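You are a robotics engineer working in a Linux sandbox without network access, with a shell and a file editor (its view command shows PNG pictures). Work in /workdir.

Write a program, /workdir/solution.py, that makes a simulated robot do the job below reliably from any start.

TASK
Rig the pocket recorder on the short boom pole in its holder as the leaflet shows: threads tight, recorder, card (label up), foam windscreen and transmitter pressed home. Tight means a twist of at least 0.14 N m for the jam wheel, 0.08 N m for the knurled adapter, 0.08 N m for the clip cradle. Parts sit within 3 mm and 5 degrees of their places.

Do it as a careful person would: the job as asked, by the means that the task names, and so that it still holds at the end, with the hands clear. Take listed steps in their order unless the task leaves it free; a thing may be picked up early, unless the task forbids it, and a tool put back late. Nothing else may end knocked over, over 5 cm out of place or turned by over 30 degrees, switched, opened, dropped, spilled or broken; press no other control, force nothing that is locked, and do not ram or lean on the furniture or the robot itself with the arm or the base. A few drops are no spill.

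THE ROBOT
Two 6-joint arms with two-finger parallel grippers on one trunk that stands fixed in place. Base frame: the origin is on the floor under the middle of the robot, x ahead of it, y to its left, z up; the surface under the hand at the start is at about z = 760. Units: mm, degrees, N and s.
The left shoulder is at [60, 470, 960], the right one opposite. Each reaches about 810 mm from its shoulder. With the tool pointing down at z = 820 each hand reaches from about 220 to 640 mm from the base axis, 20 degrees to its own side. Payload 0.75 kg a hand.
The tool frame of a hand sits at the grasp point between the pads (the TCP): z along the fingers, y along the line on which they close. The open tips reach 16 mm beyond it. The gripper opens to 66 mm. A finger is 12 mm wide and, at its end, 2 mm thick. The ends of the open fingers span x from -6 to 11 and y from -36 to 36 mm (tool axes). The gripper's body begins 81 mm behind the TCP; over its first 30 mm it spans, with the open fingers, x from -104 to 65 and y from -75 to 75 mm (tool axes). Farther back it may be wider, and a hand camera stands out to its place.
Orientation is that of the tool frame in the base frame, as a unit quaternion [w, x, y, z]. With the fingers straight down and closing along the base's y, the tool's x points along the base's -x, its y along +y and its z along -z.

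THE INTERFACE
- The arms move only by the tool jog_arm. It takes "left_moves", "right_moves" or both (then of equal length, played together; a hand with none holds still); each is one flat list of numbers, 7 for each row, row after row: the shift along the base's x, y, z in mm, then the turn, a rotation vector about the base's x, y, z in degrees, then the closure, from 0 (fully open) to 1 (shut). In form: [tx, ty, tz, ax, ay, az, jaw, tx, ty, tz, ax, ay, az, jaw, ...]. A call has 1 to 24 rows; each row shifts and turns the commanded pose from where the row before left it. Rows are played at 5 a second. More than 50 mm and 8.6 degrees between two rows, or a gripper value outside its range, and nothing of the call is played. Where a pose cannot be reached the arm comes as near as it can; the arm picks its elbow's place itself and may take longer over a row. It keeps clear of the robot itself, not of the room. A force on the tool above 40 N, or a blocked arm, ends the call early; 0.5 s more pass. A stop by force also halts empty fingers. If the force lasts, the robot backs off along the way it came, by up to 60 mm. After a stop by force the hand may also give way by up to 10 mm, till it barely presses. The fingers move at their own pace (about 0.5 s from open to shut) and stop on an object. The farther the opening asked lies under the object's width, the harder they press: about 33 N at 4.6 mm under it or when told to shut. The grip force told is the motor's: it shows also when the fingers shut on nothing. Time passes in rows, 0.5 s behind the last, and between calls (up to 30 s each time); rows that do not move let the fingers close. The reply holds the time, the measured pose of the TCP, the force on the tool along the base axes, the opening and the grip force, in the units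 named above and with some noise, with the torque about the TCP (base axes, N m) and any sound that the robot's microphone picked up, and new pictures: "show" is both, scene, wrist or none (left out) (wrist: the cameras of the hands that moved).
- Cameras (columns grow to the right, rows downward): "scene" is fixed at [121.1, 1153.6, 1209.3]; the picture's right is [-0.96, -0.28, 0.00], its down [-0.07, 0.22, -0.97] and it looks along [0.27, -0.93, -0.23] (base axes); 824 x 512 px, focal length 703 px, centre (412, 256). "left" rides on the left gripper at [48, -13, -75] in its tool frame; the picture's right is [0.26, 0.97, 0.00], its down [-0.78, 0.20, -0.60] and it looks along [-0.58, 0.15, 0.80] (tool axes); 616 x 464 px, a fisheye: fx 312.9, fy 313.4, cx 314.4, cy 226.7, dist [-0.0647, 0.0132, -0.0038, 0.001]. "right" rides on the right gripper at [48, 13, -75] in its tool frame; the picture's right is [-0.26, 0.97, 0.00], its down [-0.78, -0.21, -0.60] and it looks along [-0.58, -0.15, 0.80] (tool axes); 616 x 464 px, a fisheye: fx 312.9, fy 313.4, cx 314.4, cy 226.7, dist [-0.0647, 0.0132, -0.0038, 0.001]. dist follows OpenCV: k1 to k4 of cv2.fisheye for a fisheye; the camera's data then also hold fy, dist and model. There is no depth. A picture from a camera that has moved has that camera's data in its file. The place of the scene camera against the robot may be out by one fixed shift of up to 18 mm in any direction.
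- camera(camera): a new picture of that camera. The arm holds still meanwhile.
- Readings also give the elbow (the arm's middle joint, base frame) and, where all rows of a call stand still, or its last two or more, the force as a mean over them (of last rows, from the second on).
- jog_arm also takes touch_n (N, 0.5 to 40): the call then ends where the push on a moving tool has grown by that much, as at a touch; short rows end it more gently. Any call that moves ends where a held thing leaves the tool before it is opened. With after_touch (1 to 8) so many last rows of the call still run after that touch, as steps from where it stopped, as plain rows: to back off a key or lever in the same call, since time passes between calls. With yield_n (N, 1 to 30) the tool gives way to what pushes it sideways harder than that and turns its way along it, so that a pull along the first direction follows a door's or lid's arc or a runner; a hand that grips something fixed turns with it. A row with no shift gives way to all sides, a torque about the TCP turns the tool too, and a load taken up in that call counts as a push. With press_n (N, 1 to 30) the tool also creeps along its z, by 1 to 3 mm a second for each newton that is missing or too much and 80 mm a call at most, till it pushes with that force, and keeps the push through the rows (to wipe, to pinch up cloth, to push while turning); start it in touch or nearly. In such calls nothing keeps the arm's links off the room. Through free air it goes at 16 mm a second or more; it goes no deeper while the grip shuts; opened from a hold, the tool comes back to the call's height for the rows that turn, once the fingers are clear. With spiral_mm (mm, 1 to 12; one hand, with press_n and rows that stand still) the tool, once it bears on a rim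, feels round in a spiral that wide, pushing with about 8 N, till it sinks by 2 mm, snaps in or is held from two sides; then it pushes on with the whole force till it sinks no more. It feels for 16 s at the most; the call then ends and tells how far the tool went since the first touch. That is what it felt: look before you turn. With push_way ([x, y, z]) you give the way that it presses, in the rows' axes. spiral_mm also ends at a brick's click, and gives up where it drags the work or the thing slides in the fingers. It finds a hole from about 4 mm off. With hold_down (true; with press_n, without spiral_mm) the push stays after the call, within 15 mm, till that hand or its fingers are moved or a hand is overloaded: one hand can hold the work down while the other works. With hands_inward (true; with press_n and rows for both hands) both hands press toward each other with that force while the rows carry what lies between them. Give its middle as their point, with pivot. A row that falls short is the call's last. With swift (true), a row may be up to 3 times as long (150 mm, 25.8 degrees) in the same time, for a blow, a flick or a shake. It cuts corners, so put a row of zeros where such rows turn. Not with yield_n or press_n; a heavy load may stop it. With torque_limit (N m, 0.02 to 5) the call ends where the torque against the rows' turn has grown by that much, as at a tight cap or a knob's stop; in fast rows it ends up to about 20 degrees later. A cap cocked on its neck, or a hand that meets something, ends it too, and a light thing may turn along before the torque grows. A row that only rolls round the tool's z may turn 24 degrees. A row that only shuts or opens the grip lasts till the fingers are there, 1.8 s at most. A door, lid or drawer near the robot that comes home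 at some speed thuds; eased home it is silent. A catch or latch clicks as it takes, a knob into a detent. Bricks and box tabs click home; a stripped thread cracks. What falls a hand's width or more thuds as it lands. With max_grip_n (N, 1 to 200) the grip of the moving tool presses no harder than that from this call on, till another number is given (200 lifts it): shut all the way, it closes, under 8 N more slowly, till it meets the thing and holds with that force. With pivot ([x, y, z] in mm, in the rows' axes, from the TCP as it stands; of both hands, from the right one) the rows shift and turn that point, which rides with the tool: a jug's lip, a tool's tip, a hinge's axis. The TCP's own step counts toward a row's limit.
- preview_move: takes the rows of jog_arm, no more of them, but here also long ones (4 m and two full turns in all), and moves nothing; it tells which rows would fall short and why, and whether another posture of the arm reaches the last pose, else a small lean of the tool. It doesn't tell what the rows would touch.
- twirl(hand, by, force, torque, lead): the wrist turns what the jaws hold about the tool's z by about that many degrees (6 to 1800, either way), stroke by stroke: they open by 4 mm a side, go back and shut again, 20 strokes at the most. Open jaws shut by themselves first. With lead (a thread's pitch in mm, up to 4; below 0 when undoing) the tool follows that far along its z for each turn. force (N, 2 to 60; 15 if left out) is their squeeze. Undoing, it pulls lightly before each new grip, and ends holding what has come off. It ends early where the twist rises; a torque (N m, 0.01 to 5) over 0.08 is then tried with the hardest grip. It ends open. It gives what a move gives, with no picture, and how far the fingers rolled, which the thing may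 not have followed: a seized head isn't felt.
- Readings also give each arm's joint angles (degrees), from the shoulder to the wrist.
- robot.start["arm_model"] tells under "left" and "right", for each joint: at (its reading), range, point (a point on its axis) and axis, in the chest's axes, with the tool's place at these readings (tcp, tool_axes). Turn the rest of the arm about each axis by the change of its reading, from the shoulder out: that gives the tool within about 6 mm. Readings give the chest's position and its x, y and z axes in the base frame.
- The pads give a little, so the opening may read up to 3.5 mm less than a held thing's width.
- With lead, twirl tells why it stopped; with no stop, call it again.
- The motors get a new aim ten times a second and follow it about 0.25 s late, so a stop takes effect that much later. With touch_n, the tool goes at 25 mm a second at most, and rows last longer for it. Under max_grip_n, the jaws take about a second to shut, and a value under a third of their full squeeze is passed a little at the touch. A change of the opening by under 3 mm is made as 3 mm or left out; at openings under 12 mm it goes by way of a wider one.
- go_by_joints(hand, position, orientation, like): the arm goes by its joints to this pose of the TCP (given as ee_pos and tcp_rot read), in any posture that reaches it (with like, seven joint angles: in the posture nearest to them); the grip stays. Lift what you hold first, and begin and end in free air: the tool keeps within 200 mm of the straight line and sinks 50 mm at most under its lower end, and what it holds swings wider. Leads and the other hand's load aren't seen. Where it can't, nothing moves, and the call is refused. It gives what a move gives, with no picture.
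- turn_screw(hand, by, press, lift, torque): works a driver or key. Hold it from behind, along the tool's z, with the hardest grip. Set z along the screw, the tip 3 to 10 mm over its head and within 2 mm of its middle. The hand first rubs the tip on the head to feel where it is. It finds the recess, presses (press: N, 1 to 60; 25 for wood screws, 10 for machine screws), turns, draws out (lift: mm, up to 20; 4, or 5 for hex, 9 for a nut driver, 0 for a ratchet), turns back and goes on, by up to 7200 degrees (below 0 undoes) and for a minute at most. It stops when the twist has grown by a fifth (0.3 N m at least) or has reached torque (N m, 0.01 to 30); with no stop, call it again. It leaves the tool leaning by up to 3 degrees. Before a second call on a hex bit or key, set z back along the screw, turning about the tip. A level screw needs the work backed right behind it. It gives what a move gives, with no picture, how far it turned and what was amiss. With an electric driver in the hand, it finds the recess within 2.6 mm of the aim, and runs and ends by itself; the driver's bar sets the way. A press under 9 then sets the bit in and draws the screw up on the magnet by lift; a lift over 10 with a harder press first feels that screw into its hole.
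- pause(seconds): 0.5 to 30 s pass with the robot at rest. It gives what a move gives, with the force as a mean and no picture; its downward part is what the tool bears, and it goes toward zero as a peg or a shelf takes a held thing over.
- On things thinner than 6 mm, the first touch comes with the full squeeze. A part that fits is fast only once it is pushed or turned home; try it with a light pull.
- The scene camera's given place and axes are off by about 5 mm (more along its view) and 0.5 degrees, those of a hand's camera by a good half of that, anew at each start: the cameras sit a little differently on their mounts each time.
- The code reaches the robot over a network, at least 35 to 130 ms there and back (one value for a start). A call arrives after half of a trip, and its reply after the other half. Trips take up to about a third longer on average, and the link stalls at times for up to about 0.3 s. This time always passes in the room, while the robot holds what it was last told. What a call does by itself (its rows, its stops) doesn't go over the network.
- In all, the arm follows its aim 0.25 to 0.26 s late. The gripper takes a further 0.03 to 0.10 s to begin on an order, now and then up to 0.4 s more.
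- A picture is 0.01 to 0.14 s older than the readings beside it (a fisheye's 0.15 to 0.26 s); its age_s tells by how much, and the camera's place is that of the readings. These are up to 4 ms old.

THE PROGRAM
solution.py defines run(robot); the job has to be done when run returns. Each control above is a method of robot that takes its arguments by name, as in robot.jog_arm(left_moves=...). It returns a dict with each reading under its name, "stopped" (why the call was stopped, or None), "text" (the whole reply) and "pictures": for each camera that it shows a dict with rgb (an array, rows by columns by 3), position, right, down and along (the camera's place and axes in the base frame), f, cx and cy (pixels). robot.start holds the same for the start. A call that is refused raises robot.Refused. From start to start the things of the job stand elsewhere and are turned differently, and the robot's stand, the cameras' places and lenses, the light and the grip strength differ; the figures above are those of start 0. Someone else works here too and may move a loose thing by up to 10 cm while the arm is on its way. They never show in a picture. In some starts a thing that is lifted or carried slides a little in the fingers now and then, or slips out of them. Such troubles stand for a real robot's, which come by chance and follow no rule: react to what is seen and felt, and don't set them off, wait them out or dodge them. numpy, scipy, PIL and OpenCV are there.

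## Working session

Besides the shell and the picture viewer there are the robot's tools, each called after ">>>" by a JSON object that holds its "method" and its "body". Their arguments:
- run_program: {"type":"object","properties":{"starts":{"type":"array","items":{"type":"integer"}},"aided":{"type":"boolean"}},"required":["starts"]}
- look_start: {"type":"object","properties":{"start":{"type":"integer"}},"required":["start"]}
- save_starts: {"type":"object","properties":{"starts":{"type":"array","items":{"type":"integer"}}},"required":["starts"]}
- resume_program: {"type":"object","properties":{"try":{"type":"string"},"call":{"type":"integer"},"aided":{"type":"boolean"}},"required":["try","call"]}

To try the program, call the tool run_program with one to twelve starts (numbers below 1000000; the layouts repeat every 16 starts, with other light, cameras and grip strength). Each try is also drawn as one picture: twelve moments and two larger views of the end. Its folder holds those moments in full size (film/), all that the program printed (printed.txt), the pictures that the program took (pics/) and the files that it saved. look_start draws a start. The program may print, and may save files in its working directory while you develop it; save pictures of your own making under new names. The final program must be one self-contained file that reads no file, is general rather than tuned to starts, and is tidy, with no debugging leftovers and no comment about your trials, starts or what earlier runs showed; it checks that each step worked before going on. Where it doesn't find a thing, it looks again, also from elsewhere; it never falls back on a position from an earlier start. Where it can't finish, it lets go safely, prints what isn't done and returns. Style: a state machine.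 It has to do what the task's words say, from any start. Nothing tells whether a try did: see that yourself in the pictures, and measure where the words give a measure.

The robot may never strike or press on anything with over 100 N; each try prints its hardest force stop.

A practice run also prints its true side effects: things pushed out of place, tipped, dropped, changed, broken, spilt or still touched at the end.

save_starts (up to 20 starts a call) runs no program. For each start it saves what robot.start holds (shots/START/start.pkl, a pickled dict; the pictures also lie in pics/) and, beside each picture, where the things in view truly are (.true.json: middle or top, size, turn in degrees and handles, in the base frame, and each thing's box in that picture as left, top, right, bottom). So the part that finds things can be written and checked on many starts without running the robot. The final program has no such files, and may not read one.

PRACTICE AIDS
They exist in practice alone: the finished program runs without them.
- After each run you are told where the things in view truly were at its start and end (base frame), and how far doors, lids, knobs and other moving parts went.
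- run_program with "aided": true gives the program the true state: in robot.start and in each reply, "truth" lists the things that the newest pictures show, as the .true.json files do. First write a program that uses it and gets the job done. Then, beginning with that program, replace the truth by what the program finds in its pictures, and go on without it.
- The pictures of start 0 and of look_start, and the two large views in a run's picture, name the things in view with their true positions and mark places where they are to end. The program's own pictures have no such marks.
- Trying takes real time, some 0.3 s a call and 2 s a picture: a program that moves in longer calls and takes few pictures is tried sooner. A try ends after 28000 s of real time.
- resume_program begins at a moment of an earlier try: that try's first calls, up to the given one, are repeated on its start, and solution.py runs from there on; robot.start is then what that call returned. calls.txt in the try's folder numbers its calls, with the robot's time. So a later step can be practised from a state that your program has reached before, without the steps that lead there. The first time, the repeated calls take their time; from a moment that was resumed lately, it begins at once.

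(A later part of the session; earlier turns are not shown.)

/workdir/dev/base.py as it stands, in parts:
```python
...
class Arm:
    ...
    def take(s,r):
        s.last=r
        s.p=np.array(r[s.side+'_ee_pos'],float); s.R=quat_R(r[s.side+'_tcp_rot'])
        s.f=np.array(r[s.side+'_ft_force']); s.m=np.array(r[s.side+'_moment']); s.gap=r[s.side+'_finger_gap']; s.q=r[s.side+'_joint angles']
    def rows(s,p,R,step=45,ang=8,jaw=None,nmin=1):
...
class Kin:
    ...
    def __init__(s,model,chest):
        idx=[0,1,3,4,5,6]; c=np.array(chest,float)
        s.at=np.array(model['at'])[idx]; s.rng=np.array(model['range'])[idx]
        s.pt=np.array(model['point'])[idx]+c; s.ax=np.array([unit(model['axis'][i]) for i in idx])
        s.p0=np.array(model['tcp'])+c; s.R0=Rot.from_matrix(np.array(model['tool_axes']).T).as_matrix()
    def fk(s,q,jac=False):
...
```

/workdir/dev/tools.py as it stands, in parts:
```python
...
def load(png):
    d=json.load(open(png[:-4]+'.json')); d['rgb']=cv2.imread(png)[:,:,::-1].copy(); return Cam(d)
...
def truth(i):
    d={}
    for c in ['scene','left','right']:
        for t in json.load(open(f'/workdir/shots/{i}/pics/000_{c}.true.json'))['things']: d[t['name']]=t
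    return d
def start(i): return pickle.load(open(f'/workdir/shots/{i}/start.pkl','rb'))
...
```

View /tmp/a.png

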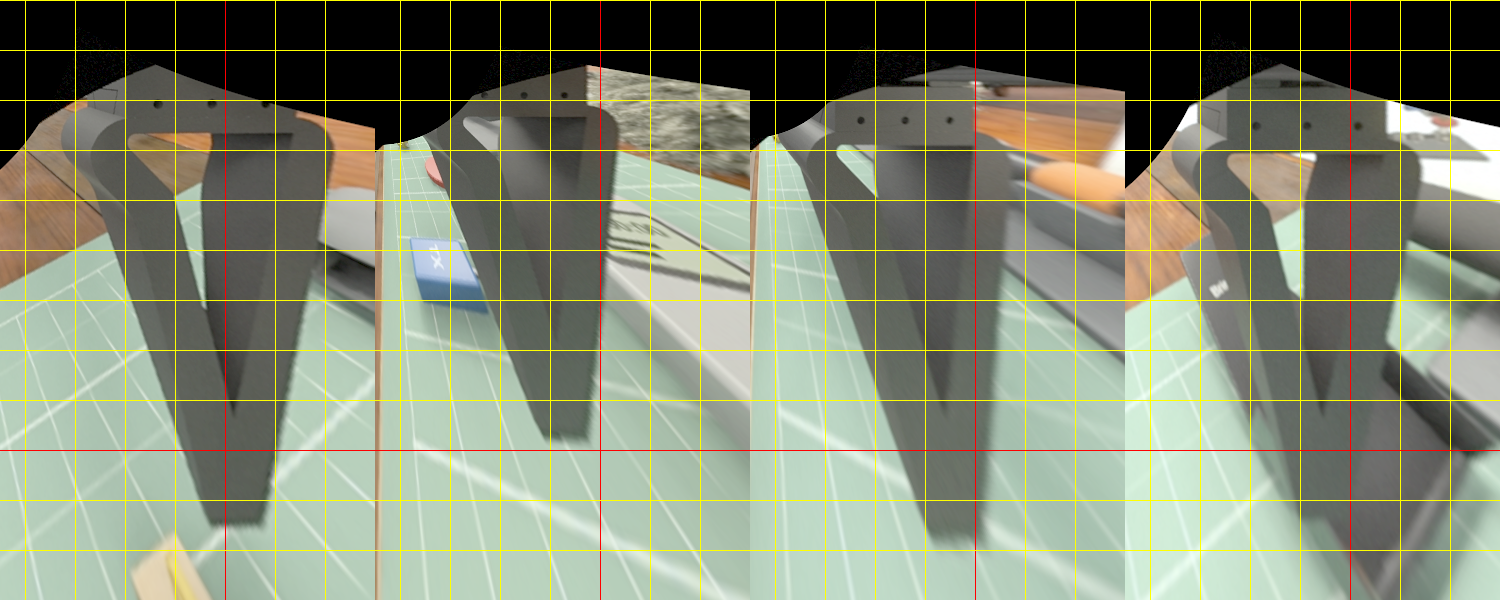

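```bash
mkdir -p /workdir/src; cd /workdir
cat > src/10_geometry.py <<'EOF'
"""Rig the pocket recorder on the short boom pole.

All planning is done in the frame of the work board (origin in the middle of its top, x away from the robot, z up).
The board's printed grid tells where a hand camera truly is; parts are found by fitting their outlines.
Units are mm, degrees, N and s.
"""
import math

import cv2
import numpy as np
from scipy.spatial.transform import Rotation

# ----------------------------------------------------------------------------------------------------------------------
# Geometry
# ----------------------------------------------------------------------------------------------------------------------
EX, EY, EZ = np.eye(3)


class Trouble(Exception):
    """A step did not work; it may be tried again."""


def norm(v):
    return np.linalg.norm(v, axis=-1)


def unit(v):
    v = np.asarray(v, float)
    return v / (norm(v)[..., None] + 1e-12)


def wrap(degrees):
    return (np.asarray(degrees) + 180.0) % 360.0 - 180.0


def turn(vector):
    """Rotation matrix of a rotation vector in degrees."""
    return cv2.Rodrigues(np.radians(np.asarray(vector, float)))[0]


def turn_of(matrix):
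    """Rotation vector in degrees of a rotation matrix."""
    return np.degrees(Rotation.from_matrix(matrix).as_rotvec())


def about(axis, degrees):
    """Rotation matrices about coordinate axis 0, 1 or 2, for one angle or an array of angles."""
    angle = np.radians(np.asarray(degrees, float))
    i, j = (axis + 1) % 3, (axis + 2) % 3
    out = np.zeros(angle.shape + (3, 3))
    out[..., axis, axis] = 1.0
    out[..., i, i] = out[..., j, j] = np.cos(angle)
    out[..., j, i] = np.sin(angle)
    out[..., i, j] = -np.sin(angle)
    return out


def pose(position=(0.0, 0.0, 0.0), rotation=None):
    """Homogeneous matrices from positions and rotations."""
    position = np.asarray(position, float)
    rotation = np.eye(3) if rotation is None else np.asarray(rotation, float)
    out = np.zeros(np.broadcast_shapes(position.shape[:-1], rotation.shape[:-2]) + (4, 4))
    out[..., :3, :3] = rotation
    out[..., :3, 3] = position
    out[..., 3, 3] = 1.0
    return out


def inverse(frame):
    back = np.swapaxes(frame[..., :3, :3], -1, -2)
    return pose(-(back @ frame[..., :3, 3:])[..., 0], back)


def apply(frame, points):
    return np.asarray(points, float) @ np.swapaxes(frame[..., :3, :3], -1, -2) + (
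        frame[:3, 3] if frame.ndim == 2 else frame[..., None, :3, 3])


def shifted(frame, shift):
    return pose(shift) @ frame


def nudged(frame, step):
    """A frame moved by six numbers (shift and rotation vector) given in its own axes."""
    return frame @ pose(step[:3], turn(step[3:]))


def step_to(frame, other):
    """The six numbers that nudge one frame into another."""
    local = inverse(frame) @ other
    return np.r_[local[:3, 3], turn_of(local[:3, :3])]


def swung(frame, centre, vector):
    """A frame turned about a point by a rotation vector."""
    return pose(centre, turn(vector)) @ pose(-np.asarray(centre, float)) @ frame


def flat(x, y, z, yaw):
    return pose((x, y, z), about(2, yaw))


def yaw_of(frame):
    return math.degrees(math.atan2(frame[1, 0], frame[0, 0]))


def tilt_of(frame):
    return math.degrees(math.acos(np.clip(frame[2, 2], -1.0, 1.0)))


def between(first, second, share):
    step = step_to(first, second)
    return nudged(first, step * share)


def jacobian(function, x, delta=0.01):
    value = function(x)
    return value, np.stack([(function(x + delta * e) - value) / delta for e in np.eye(len(x))], axis=-1)


class Kinematics:
    """Closed-form model of one arm. Both arms use the joint signs of an arm whose roll axes point outward."""
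    JOINTS = [0, 1, 3, 4, 5, 6]

    def __init__(self, model, chest):
        at = np.array(model["at"])[self.JOINTS]
        points = np.array(model["point"])[self.JOINTS] + np.array(chest)
        axes = np.array(model["axis"])[self.JOINTS]
        self.sign = np.ones(6)
        self.sign[0] = np.sign(axes[0, 2])
        self.sign[5] = np.sign(axes[5] @ np.array(model["tool_axes"][2]))
        self.limits = np.sort(np.array(model["range"])[self.JOINTS] * self.sign[:, None], axis=1)
        self.shoulder = points[1]
        upper = points[2] - points[1]
        self.upper, self.fore = norm(upper), norm(points[4] - points[2])
        self.tool = norm(np.array(model["tcp"]) + np.array(chest) - points[4])
        heading = math.radians(at[0] * self.sign[0])
        ahead = upper[0] * math.cos(heading) + upper[1] * math.sin(heading)
        self.crank = math.degrees(math.atan2(ahead, upper[2])) - at[1]

    def elbow_and_wrist(self, q):
        waist = about(2, q[..., 0])
        elbow = self.shoulder + self.upper * (waist @ about(1, q[..., 1] + self.crank))[..., 2]
        forearm = waist @ about(1, q[..., 1] + q[..., 2])
        return elbow, elbow + self.fore * forearm[..., 2], forearm

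    def forward(self, q):
        _, wrist, forearm = self.elbow_and_wrist(q)
        rotation = forearm @ about(2, q[..., 3]) @ about(1, q[..., 4]) @ about(2, q[..., 5])
        return pose(wrist + self.tool * rotation[..., 2], rotation)

    def backward(self, frame, like=None):
        """Joint angles for tool frames: the wrist posture nearest to `like`. A stretched arm gives its least bend."""
        rotation = frame[..., :3, :3]
        reach = frame[..., :3, 3] - self.tool * rotation[..., 2] - self.shoulder
        cosine = (norm(reach) ** 2 - self.upper ** 2 - self.fore ** 2) / (2 * self.upper * self.fore)
        bend = np.arccos(np.clip(cosine, -1.0, 1.0))
        waist = np.degrees(np.arctan2(reach[..., 1], reach[..., 0]))
        lift = np.degrees(np.arctan2(norm(reach[..., :2]), reach[..., 2])
                          - np.arctan2(self.fore * np.sin(bend), self.upper + self.fore * np.cos(bend))) - self.crank
        elbow = np.degrees(bend) + self.crank
        rest = np.swapaxes(about(2, waist) @ about(1, lift + elbow), -1, -2) @ rotation
        roll = np.degrees(np.arctan2(rest[..., 1, 2], rest[..., 0, 2]))
        pitch = np.degrees(np.arccos(np.clip(rest[..., 2, 2], -1.0, 1.0)))
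        spin = np.degrees(np.arctan2(rest[..., 2, 1], -rest[..., 2, 0]))
        flip = np.abs(wrap(roll - (0.0 if like is None else like[..., 3]))) > 90.0
        return np.stack([waist, lift, elbow, wrap(roll + 180.0 * flip), np.where(flip, -pitch, pitch),
                         wrap(spin + 180.0 * flip)], axis=-1)

    def slack(self, q):
        """Degrees to the nearest joint limit; the elbow counts from a bend that still steers well."""
        margin = np.minimum(q - self.limits[:, 0], self.limits[:, 1] - q).min(axis=-1)
        return np.minimum(margin, q[..., 2] - self.crank - 18.0)

    def read(self, reply, side):
        """Joint angles from all the rounded readings of a reply."""
        coarse = np.array(reply[side + "_joint angles"])[self.JOINTS] * self.sign
        w, x, y, z = reply[side + "_tcp_rot"]
        told = pose(reply[side + "_ee_pos"], Rotation.from_quat([x, y, z, w]).as_matrix())
        weight = np.array([10.0, 10.0, 10.0, 15.0, 15.0, 15.0])
        error, slope = jacobian(lambda q: step_to(told, self.forward(q)) * weight, coarse)
        return coarse - np.linalg.solve(slope.T @ slope + 20.0 ** 2 * np.eye(6), slope.T @ error)


EOF
cat > src/20_board.py <<'EOF'
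# ----------------------------------------------------------------------------------------------------------------------
# Pictures, and the board as a measuring target
# ----------------------------------------------------------------------------------------------------------------------
BOARD_HALF = np.array([145.0, 400.0])
GRID_PITCH = np.array([19.814, 20.0])
GRID_LINES = [GRID_PITCH[0] * np.arange(-6.5, 7.0),
              GRID_PITCH[1] * np.arange(-19.0, 20.0) + np.resize([0.16, -0.31, 0.0, 0.31, -0.16], 39)]


class Picture:
    """A hand camera's picture with its lens; `frame` is the camera's pose over the board once that is known."""

    def __init__(self, data, lens=np.zeros(3)):
        self.rgb = np.asarray(data["rgb"])
        self.soft = cv2.GaussianBlur(self.rgb.astype(np.float32), (0, 0), 0.8) + 2.0
        self.told_lens = np.array([data["f"], data.get("fy", data["f"]), data["cx"], data["cy"]], float)
        self.dist = np.array(data["dist"], float)
        self.set_lens(lens)
        self.frame = np.eye(4)
        self.located = False
        self.hidden = np.zeros(self.rgb.shape[:2], np.uint8)

    def set_lens(self, lens):
        self.focal = self.told_lens[:2] + lens[0]
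        self.centre = self.told_lens[2:] + lens[1:3]

    def bulge(self, angle):
        square = angle * angle
        return 1 + square * (self.dist[0] + square * (self.dist[1] + square * (self.dist[2] + square * self.dist[3])))

    def pixels_of_local(self, points):
        radius = norm(points[..., :2]) + 1e-9
        angle = np.minimum(np.arctan2(radius, points[..., 2]), 1.6)
        return points[..., :2] * (angle * self.bulge(angle) / radius)[..., None] * self.focal + self.centre

    def pixels(self, points):
        return self.pixels_of_local((np.asarray(points, float) - self.frame[:3, 3]) @ self.frame[:3, :3])

    def local_rays(self, pixels):
        offset = (np.asarray(pixels, float) - self.centre) / self.focal
        radius = norm(offset) + 1e-9
        angle = radius
        for _ in range(6):
            angle = radius / self.bulge(angle)
        return np.concatenate([offset * (np.sin(angle) / radius)[..., None], np.cos(angle)[..., None]], axis=-1)

    def rays(self, pixels):
        return self.local_rays(pixels) @ self.frame[:3, :3].T

    def on_level(self, pixels, height):
        rays = self.rays(pixels)
        return self.frame[:3, 3] + rays * ((height - self.frame[2, 3]) / np.minimum(rays[..., 2:], -1e-3))

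    def sample(self, image, pixels, how=cv2.INTER_LINEAR):
        pixels = np.asarray(pixels, np.float32)
        rows = pixels.reshape(pixels.shape[0], -1, 2)
        out = cv2.remap(image, rows[..., 0], rows[..., 1], how, borderMode=cv2.BORDER_REPLICATE)
        return out.reshape(pixels.shape[:-1] + image.shape[2:])

    def shows(self, pixels):
        """Which pixels lie well inside the picture and are not covered by the fingers."""
        height, width = self.hidden.shape
        inside = (pixels.min(axis=-1) > 2) & (pixels[..., 0] < width - 3) & (pixels[..., 1] < height - 3)
        inside &= norm(pixels - self.centre) < 1.0 * self.focal[0]
        return inside & (self.sample(self.hidden, pixels, cv2.INTER_NEAREST) == 0)


def is_green(colour):
    red, green, blue = np.moveaxis(colour, -1, 0)
    return (green > 1.06 * red) & (green > 1.06 * blue) & (green > 55) & (blue > 0.45 * green)


def is_wood(colour):
    red, green, blue = np.moveaxis(colour, -1, 0)
    return (red > 1.15 * green) & (green > 1.15 * blue) & (red > 45)


def grid_points(picture):
    """Sub-pixel points on the bright lines of the green board, with the lines' directions."""
    board = cv2.morphologyEx(is_green(picture.soft).astype(np.uint8), cv2.MORPH_CLOSE, np.ones((7, 7), np.uint8))
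    board = cv2.erode(board & (picture.hidden == 0), np.ones((9, 9), np.uint8))
    light = np.log(cv2.GaussianBlur(picture.soft.mean(axis=2), (0, 0), 1.0) + 6.0)
    dy, dx = np.gradient(light)
    dxy, dxx = np.gradient(dx)
    dyy = np.gradient(dy, axis=0)
    spread = np.hypot((dxx - dyy) / 2, dxy)
    across, along = (dxx + dyy) / 2 - spread, (dxx + dyy) / 2 + spread
    rows, columns = np.nonzero((board > 0) & (across < -0.005) & (np.abs(along) < -0.35 * across))
    at = (rows, columns)
    angle = 0.5 * np.arctan2(2 * dxy[at], dxx[at] - dyy[at])
    normal = np.stack([-np.sin(angle), np.cos(angle)], axis=1)
    offset = -normal * ((dx[at] * normal[:, 0] + dy[at] * normal[:, 1]) / across[at])[:, None]
    keep = np.abs(offset).max(axis=1) <= 0.55
    return (np.stack([columns, rows], axis=1) + offset)[keep], np.stack([np.cos(angle), np.sin(angle)], axis=1)[keep]


class GridFit:
    """The pose of a camera from the grid in its picture, starting from a rough guess."""

    def __init__(self, picture, guess):
        self.picture, self.guess = picture, guess
        self.points, directions = grid_points(picture)
        self.rays = picture.local_rays(self.points)
        self.planes = unit(np.cross(self.rays, picture.local_rays(self.points + 0.5 * directions)))
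        self.frame = guess.copy()
        self.axis = np.zeros(len(self.points), int)
        self.usable = np.zeros(len(self.points), bool)
        self.information = np.zeros((9, 9))
        self.pull = np.zeros(9)
        self.support = 0

    def orient(self, rough):
        """Turn the camera until the lines run along the board's axes."""
        rotation = self.frame[:3, :3]
        for scale in (0.15, 0.1, 0.07, 0.05, 0.04, 0.04) if rough else (0.05,):
            planes = self.planes @ rotation.T
            along = (np.abs(planes[:, 1]) < np.abs(planes[:, 0])).astype(int)
            error = planes[np.arange(len(planes)), along]
            self.axis, self.usable = 1 - along, np.abs(error) < 0.15
            if rough:
                slope = np.cross(planes, np.eye(3)[along])
                weighted = slope / (1 + (error[:, None] / scale) ** 2) ** 2
                step = np.linalg.solve(weighted.T @ slope + 0.5 * np.eye(3), -weighted.T @ error)
                rotation = cv2.Rodrigues(step)[0] @ rotation
        self.frame = pose(self.frame[:3, 3], rotation)

    def place(self, span):
        """Height from the size of the cells; position from their phase, in the cell nearest to the guess."""
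        rays = self.rays @ self.frame[:3, :3].T
        steep = self.usable & (rays[:, 2] < -0.4)
        heights = self.frame[2, 3] + np.arange(-span, span, 0.25)
        waves = [np.exp(2j * np.pi * np.outer(heights, (rays[:, a] / -rays[:, 2])[steep & (self.axis == a)][::3])
                        / GRID_PITCH[a]).sum(axis=1) for a in (0, 1)]
        best = np.argmax(np.abs(waves[0]) + np.abs(waves[1]))
        self.frame[2, 3] = heights[best]
        for a in (0, 1):
            position = GRID_LINES[a][7] - np.angle(waves[a][best]) / (2 * np.pi) * GRID_PITCH[a]
            self.frame[a, 3] = position + GRID_PITCH[a] * round((self.frame[a, 3] - position) / GRID_PITCH[a])

    def choose_cell(self, cells):
        """Shift by whole cells until the green ends where the board does."""
        rows, columns = np.mgrid[4:self.picture.rgb.shape[0]:4, 4:self.picture.rgb.shape[1]:4]
        pixels = np.stack([columns.ravel(), rows.ravel()], axis=1).astype(float)
        rays = self.picture.local_rays(pixels) @ self.frame[:3, :3].T
        keep = self.picture.shows(pixels) & (rays[:, 2] < -0.35)
        colour = self.picture.soft[rows.ravel(), columns.ravel()][keep]
        spots = (self.frame[:3, 3] - rays * (self.frame[2, 3] / rays[:, 2:]))[keep, :2]
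        green, wood = spots[is_green(colour)], spots[is_wood(colour)]
        scores = []
        shifts = [np.array([i, j]) * GRID_PITCH for i in range(-cells, cells + 1) for j in range(-cells, cells + 1)]
        for shift in shifts:
            beyond = (np.abs(green + shift) > BOARD_HALF + 3).any(axis=1).sum()
            within = (np.abs(wood + shift) < BOARD_HALF - 3).all(axis=1).sum()
            scores.append(beyond + within)
        order = np.argsort(scores)
        self.frame[:2, 3] += shifts[order[0]]
        return scores[order[1]] - scores[order[0]]

    def polish(self, scales, trust):
        """Least squares on the distance of each point to its line; `trust` holds the guess's spread in mm and degrees."""
        count = np.arange(len(self.rays))
        prior = np.diag(np.repeat(1.0 / np.array(trust) ** 2, 3))
        lens = np.stack([-(self.points - self.picture.centre) / self.picture.focal[0],
                         -np.ones_like(self.points) * EX[:2], -np.ones_like(self.points) * EY[:2]])
        bent = np.stack([(self.picture.local_rays(self.points + 0.1 * way) - self.rays) / 0.1 for way in lens], axis=1)
        for scale in scales:
            position, rotation = self.frame[:3, 3], self.frame[:3, :3]
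            rays = self.rays @ rotation.T
            spots = position - rays * (position[2] / np.minimum(rays[:, 2:], -1e-3))
            good = self.usable & (rays[:, 2] < -0.2) & (np.abs(spots[:, :2]) < BOARD_HALF - 11).all(axis=1)
            line = np.zeros(len(rays))
            for a in (0, 1):
                mine = self.axis == a
                line[mine] = GRID_LINES[a][np.abs(spots[mine, a, None] - GRID_LINES[a]).argmin(axis=1)]
            normal = np.eye(3)[self.axis] * position[2]
            normal[:, 2] = line - position[self.axis]
            length = norm(normal)
            normal /= length[:, None]
            slope = np.zeros((len(rays), 9))
            slope[count, self.axis] = -rays[:, 2] / length
            slope[:, 2] = rays[count, self.axis] / length
            slope[:, 3:6] = np.radians(np.cross(rays, normal))
            slope[:, 6:] = (bent @ (normal @ rotation)[:, :, None])[:, :, 0]
            slope *= self.picture.focal[0]
            error = (normal * rays).sum(axis=1) * self.picture.focal[0]
            weight = 0.3 * good / (1 + (error / scale) ** 2) ** 2
            self.information = (slope * weight[:, None]).T @ slope
            self.pull = (slope * weight[:, None]).T @ error
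            away = np.r_[position - self.guess[:3, 3], turn_of(rotation @ self.guess[:3, :3].T)]
            step = np.linalg.solve(self.information[:6, :6] + prior, -self.pull[:6] - prior @ away)
            self.frame = pose(position + step[:3], turn(step[3:]) @ rotation)
            near = good & (np.abs(error) < 0.8)
            counts = [int((near & (self.axis == a)).sum()) for a in (0, 1)]
            shares = [counts[a] / max(1, (good & (self.axis == a)).sum()) for a in (0, 1)]
            self.support = min(counts) if min(shares) > 0.6 else 0
        return self.support

    def solve(self, cells=0):
        """True if the grid fixed the pose. With `cells`, the guess may be out by so many cells."""
        if len(self.points) < 150:
            return False
        if not cells:
            self.orient(False)
            if self.polish((4, 3, 2, 1.2, 0.8, 0.6, 0.6), (3.0, 1.0)) >= 60:
                return True
            self.frame = self.guess.copy()
        self.orient(True)
        self.place(25.0 if cells else 10.0)
        if cells:
            if self.choose_cell(cells) < 15:
                return False
            self.guess = self.frame.copy()
        return self.polish((3, 2, 1.2, 0.8, 0.6, 0.6), (10.0, 5.0)) >= 150

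    def lens_terms(self):
        """What this picture tells about the lens when its pose is left free: information and pull."""
        free = np.linalg.solve(self.information[:6, :6] + 1e-3 * np.eye(6), self.information[:6, 6:]).T
        return self.information[6:, 6:] - free @ self.information[:6, 6:], self.pull[6:] - free @ self.pull[:6]


EOF
cat > dev/lib.py <<'EOF'
import glob,pickle,json,os,sys,time
for _f in sorted(glob.glob('/workdir/src/*.py')): exec(compile(open(_f).read(),_f,'exec'))
from tools import sheet,save,zoom,truth,start
np.set_printoptions(linewidth=200,suppress=True,precision=2)
def told(d): return pose(d['position'],Rotation.from_matrix(np.column_stack([d['right'],d['down'],d['along']])).as_matrix())
def oldlog(run): return pickle.load(open(glob.glob(f'/workdir/runs/{run}*/log.pkl')[0],'rb'))
EOF
cat > dev/t1.py <<'EOF'
from lib import *
for i in range(16):
    s=start(i); b=np.array(truth(i)['work board']['centre']); b[2]=771
    out=[]
    for side in ('left','right'):
        d=s['pictures'][side]; P=Picture(d); g=shifted(told(d),-np.array([413,-50,771.]))
        t=time.time(); F=GridFit(P,g); ok=F.solve(10); t=time.time()-t
        H,pl=F.lens_terms()
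        out.append(f"{ok} {F.support} {F.frame[:3,3]+b-d['position']} {turn_of(F.frame[:3,:3]@g[:3,:3].T)} {-np.linalg.solve(H+np.eye(3)*.1,pl)} {t:.2f}")
    print(i,' | '.join(out))
K=Kinematics(s['arm_model']['left'],s['chest position']); print(vars(K)); q=K.read(s,'left'); print(q,K.backward(K.forward(q)),K.forward(q),s['left_ee_pos'])
EOF
cd dev; python3 t1.py
```

```text
0 True 899 [  2.54 -14.26   8.49] [-1.17  2.87 -1.6 ] [ 0.69 -0.33  0.43] 0.13 | True 1590 [-2.76  5.15  1.78] [-0.   -0.93 -5.11] [0.49 0.15 0.15] 0.14
1 False 0 [ -8.34 -19.95  -1.5 ] [ 2.57 -0.94  3.72] [-0. -0. -0.] 0.11 | True 1324 [7.12 0.24 1.24] [-2.22  1.85 -0.56] [ 0.63 -0.31  0.14] 0.13
2 True 1149 [ -1.25 -23.27   5.42] [ 1.23 -1.93 -0.03] [1.28 0.89 0.91] 0.11 | False 0 [ -7.99  32.14 -23.  ] [-6.93 -6.99 -1.7 ] [-0. -0. -0.] 0.11
3 False 0 [-20.01 -52.75  -9.5 ] [ 5.   -5.55  1.32] [-0. -0. -0.] 0.10 | False 0 [-27.06  18.2   -4.5 ] [-3.22 -6.76  3.06] [-0. -0. -0.] 0.11
4 True 1165 [-6.26 -2.27  7.46] [ 0.58 -1.8   1.  ] [ 0.37 -0.44  0.86] 0.10 | True 2106 [-3.73 16.76  0.71] [2.37 1.   2.3 ] [0.25 0.74 0.22] 0.13
5 False 0 [-23.15 -11.51 -11.1 ] [-0.08 -2.5  -3.89] [ 2.   -2.54 -0.1 ] 0.11 | True 1162 [-3.78  7.34 -3.38] [-2.72 -3.62 -1.72] [-0.17  0.74 -0.19] 0.12
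6 True 1659 [-4.27  1.57  3.53] [ 1.06 -0.76  0.27] [0.52 0.38 0.58] 0.11 | False 0 [-5.82  7.14 -3.92] [ 2.08 -2.16 -6.65] [ 2.73  1.42 -4.56] 0.13
7 True 1239 [-0.27 -3.69 -1.33] [ 2.6  -2.2   1.91] [-0.49 -0.3   0.27] 0.10 | False 0 [ 1.31  6.39 -4.03] [-3.66  1.71  4.92] [4.91 3.32 3.7 ] 0.13
8 False 0 [ -8.69 -39.59  18.84] [ 5.46 -0.37  0.88] [-2.96 -0.26 -2.67] 0.11 | True 2001 [ 4.   -4.97  5.63] [ 1.99  2.86 -4.14] [0.44 0.18 0.16] 0.14
9 True 1415 [-1.84  6.4   6.19] [-2.88  2.03 -0.47] [0.87 0.38 0.34] 0.10 | False 0 [-10.45  19.54  -6.57] [-6.02 -1.13 -1.32] [4.02 3.25 2.19] 0.13
10 False 0 [ -7.74 -13.67  -1.5 ] [ 3.01 -3.02  0.99] [-0. -0. -0.] 0.10 | True 1567 [-4.48 -0.57 -4.47] [ 1.71  0.6  -0.43] [-0.03  1.02  0.12] 0.11
11 True 1394 [ 2.78  6.11 -0.2 ] [1.73 1.23 0.44] [1.14 0.14 0.9 ] 0.10 | True 1342 [-3.73  1.85  6.57] [ 1.33  0.32 -0.88] [0.37 0.6  0.29] 0.13
12 False 0 [ 5.23  4.78 14.27] [ 1.27  5.23 -0.05] [ 6.04 -1.52  2.68] 0.11 | True 1261 [-0.49  8.69 -3.3 ] [-3.99 -3.22  0.32] [-0.18  0.52 -0.1 ] 0.12
13 True 1383 [ -3.67 -20.59  -0.04] [ 3.22 -1.75 -3.03] [ 0.53 -0.05  0.67] 0.10 | False 0 [-25.03 -35.73  -8.25] [ 0.48 -2.92 -0.53] [-0. -0. -0.] 0.12
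14 False 0 [ -9.47 -31.64  13.29] [ 0.35 -0.86 -1.89] [-1.78  0.23 -1.27] 0.11 | True 1445 [-5.44  6.71  0.27] [ 1.04 -1.68 -1.79] [0.48 0.39 0.2 ] 0.13
15 True 1452 [ 7.6   7.81 -4.57] [1.09 0.21 0.69] [1.39 0.42 1.18] 0.10 | True 1564 [-1.56  5.12 -1.62] [ 0.48 -2.11 -1.61] [0.34 0.58 0.62] 0.13
{'sign': array([-1.,  1.,  1.,  1.,  1., -1.]), 'limits': array([[-175.,  175.],
       [-104.,   70.],
       [   2.,  178.],
       [-175.,  175.],
       [-105.,  126.],
       [-175.,  175.]]), 'shoulder': array([ 60. , 470.2, 960.1]), 'upper': np.float64(305.81396305597303), 'fore': np.float64(300.02156589152054), 'tool': np.float64(199.76738973115712), 'crank': np.float64(11.223411485518056)}
[-64.19  39.54  38.4   -0.02 103.55 -63.88] [-64.19  39.54  38.4   -0.02 103.55 -63.88] [[  -1.      0.01   -0.01  288.58]
 [   0.01    1.      0.02   -2.49]
 [   0.01    0.02   -1.   1016.53]
 [   0.      0.      0.      1.  ]] [288.6, -2.5, 1016.5]
```

```bash
cd /workdir; ls; ls src dev runs; cat src/10_geometry.py
```

```text
dev
pics
runs
shots
solution.py
src
start0
dev:
arm0.py
base.py
e1.py
e2.py
e3.py
grid0.py
grid1.py
grid2.py
lib.py
t1.py
tools.py

runs:
002_start0
003_start10
004_start10
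005_start10

src:
10_geometry.py
20_board.py
"""Rig the pocket recorder on the short boom pole.

All planning is done in the frame of the work board (origin in the middle of its top, x away from the robot, z up).
The board's printed grid tells where a hand camera truly is; parts are found by fitting their outlines.
Units are mm, degrees, N and s.
"""
import math

import cv2
import numpy as np
from scipy.spatial.transform import Rotation

# ----------------------------------------------------------------------------------------------------------------------
# Geometry
# ----------------------------------------------------------------------------------------------------------------------
EX, EY, EZ = np.eye(3)


class Trouble(Exception):
    """A step did not work; it may be tried again."""


def norm(v):
    return np.linalg.norm(v, axis=-1)


def unit(v):
    v = np.asarray(v, float)
    return v / (norm(v)[..., None] + 1e-12)


def wrap(degrees):
    return (np.asarray(degrees) + 180.0) % 360.0 - 180.0


def turn(vector):
    """Rotation matrix of a rotation vector in degrees."""
    return cv2.Rodrigues(np.radians(np.asarray(vector, float)))[0]


def turn_of(matrix):
    """Rotation vector in degrees of a rotation matrix."""
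    return np.degrees(Rotation.from_matrix(matrix).as_rotvec())


def about(axis, degrees):
    """Rotation matrices about coordinate axis 0, 1 or 2, for one angle or an array of angles."""
    angle = np.radians(np.asarray(degrees, float))
    i, j = (axis + 1) % 3, (axis + 2) % 3
    out = np.zeros(angle.shape + (3, 3))
    out[..., axis, axis] = 1.0
    out[..., i, i] = out[..., j, j] = np.cos(angle)
    out[..., j, i] = np.sin(angle)
    out[..., i, j] = -np.sin(angle)
    return out


def pose(position=(0.0, 0.0, 0.0), rotation=None):
    """Homogeneous matrices from positions and rotations."""
    position = np.asarray(position, float)
    rotation = np.eye(3) if rotation is None else np.asarray(rotation, float)
    out = np.zeros(np.broadcast_shapes(position.shape[:-1], rotation.shape[:-2]) + (4, 4))
    out[..., :3, :3] = rotation
    out[..., :3, 3] = position
    out[..., 3, 3] = 1.0
    return out


def inverse(frame):
    back = np.swapaxes(frame[..., :3, :3], -1, -2)
    return pose(-(back @ frame[..., :3, 3:])[..., 0], back)


def apply(frame, points):
    return np.asarray(points, float) @ np.swapaxes(frame[..., :3, :3], -1, -2) + (
        frame[:3, 3] if frame.ndim == 2 else frame[..., None, :3, 3])


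def shifted(frame, shift):
    return pose(shift) @ frame


def nudged(frame, step):
    """A frame moved by six numbers (shift and rotation vector) given in its own axes."""
    return frame @ pose(step[:3], turn(step[3:]))


def step_to(frame, other):
    """The six numbers that nudge one frame into another."""
    local = inverse(frame) @ other
    return np.r_[local[:3, 3], turn_of(local[:3, :3])]


def swung(frame, centre, vector):
    """A frame turned about a point by a rotation vector."""
    return pose(centre, turn(vector)) @ pose(-np.asarray(centre, float)) @ frame


def flat(x, y, z, yaw):
    return pose((x, y, z), about(2, yaw))


def yaw_of(frame):
    return math.degrees(math.atan2(frame[1, 0], frame[0, 0]))


def tilt_of(frame):
    return math.degrees(math.acos(np.clip(frame[2, 2], -1.0, 1.0)))


def between(first, second, share):
    step = step_to(first, second)
    return nudged(first, step * share)


def jacobian(function, x, delta=0.01):
    value = function(x)
    return value, np.stack([(function(x + delta * e) - value) / delta for e in np.eye(len(x))], axis=-1)


class Kinematics:
    """Closed-form model of one arm. Both arms use the joint signs of an arm whose roll axes point outward."""
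    JOINTS = [0, 1, 3, 4, 5, 6]

    def __init__(self, model, chest):
        at = np.array(model["at"])[self.JOINTS]
        points = np.array(model["point"])[self.JOINTS] + np.array(chest)
        axes = np.array(model["axis"])[self.JOINTS]
        self.sign = np.ones(6)
        self.sign[0] = np.sign(axes[0, 2])
        self.sign[5] = np.sign(axes[5] @ np.array(model["tool_axes"][2]))
        self.limits = np.sort(np.array(model["range"])[self.JOINTS] * self.sign[:, None], axis=1)
        self.shoulder = points[1]
        upper = points[2] - points[1]
        self.upper, self.fore = norm(upper), norm(points[4] - points[2])
        self.tool = norm(np.array(model["tcp"]) + np.array(chest) - points[4])
        heading = math.radians(at[0] * self.sign[0])
        ahead = upper[0] * math.cos(heading) + upper[1] * math.sin(heading)
        self.crank = math.degrees(math.atan2(ahead, upper[2])) - at[1]

    def elbow_and_wrist(self, q):
        waist = about(2, q[..., 0])
        elbow = self.shoulder + self.upper * (waist @ about(1, q[..., 1] + self.crank))[..., 2]
        forearm = waist @ about(1, q[..., 1] + q[..., 2])
        return elbow, elbow + self.fore * forearm[..., 2], forearm

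    def forward(self, q):
        _, wrist, forearm = self.elbow_and_wrist(q)
        rotation = forearm @ about(2, q[..., 3]) @ about(1, q[..., 4]) @ about(2, q[..., 5])
        return pose(wrist + self.tool * rotation[..., 2], rotation)

    def backward(self, frame, like=None):
        """Joint angles for tool frames: the wrist posture nearest to `like`. A stretched arm gives its least bend."""
        rotation = frame[..., :3, :3]
        reach = frame[..., :3, 3] - self.tool * rotation[..., 2] - self.shoulder
        cosine = (norm(reach) ** 2 - self.upper ** 2 - self.fore ** 2) / (2 * self.upper * self.fore)
        bend = np.arccos(np.clip(cosine, -1.0, 1.0))
        waist = np.degrees(np.arctan2(reach[..., 1], reach[..., 0]))
        lift = np.degrees(np.arctan2(norm(reach[..., :2]), reach[..., 2])
                          - np.arctan2(self.fore * np.sin(bend), self.upper + self.fore * np.cos(bend))) - self.crank
        elbow = np.degrees(bend) + self.crank
        rest = np.swapaxes(about(2, waist) @ about(1, lift + elbow), -1, -2) @ rotation
        roll = np.degrees(np.arctan2(rest[..., 1, 2], rest[..., 0, 2]))
        pitch = np.degrees(np.arccos(np.clip(rest[..., 2, 2], -1.0, 1.0)))
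        spin = np.degrees(np.arctan2(rest[..., 2, 1], -rest[..., 2, 0]))
        flip = np.abs(wrap(roll - (0.0 if like is None else like[..., 3]))) > 90.0
        return np.stack([waist, lift, elbow, wrap(roll + 180.0 * flip), np.where(flip, -pitch, pitch),
                         wrap(spin + 180.0 * flip)], axis=-1)

    def slack(self, q):
        """Degrees to the nearest joint limit; the elbow counts from a bend that still steers well."""
        margin = np.minimum(q - self.limits[:, 0], self.limits[:, 1] - q).min(axis=-1)
        return np.minimum(margin, q[..., 2] - self.crank - 18.0)

    def read(self, reply, side):
        """Joint angles from all the rounded readings of a reply."""
        coarse = np.array(reply[side + "_joint angles"])[self.JOINTS] * self.sign
        w, x, y, z = reply[side + "_tcp_rot"]
        told = pose(reply[side + "_ee_pos"], Rotation.from_quat([x, y, z, w]).as_matrix())
        weight = np.array([10.0, 10.0, 10.0, 15.0, 15.0, 15.0])
        error, slope = jacobian(lambda q: step_to(told, self.forward(q)) * weight, coarse)
        return coarse - np.linalg.solve(slope.T @ slope + 20.0 ** 2 * np.eye(6), slope.T @ error)
```

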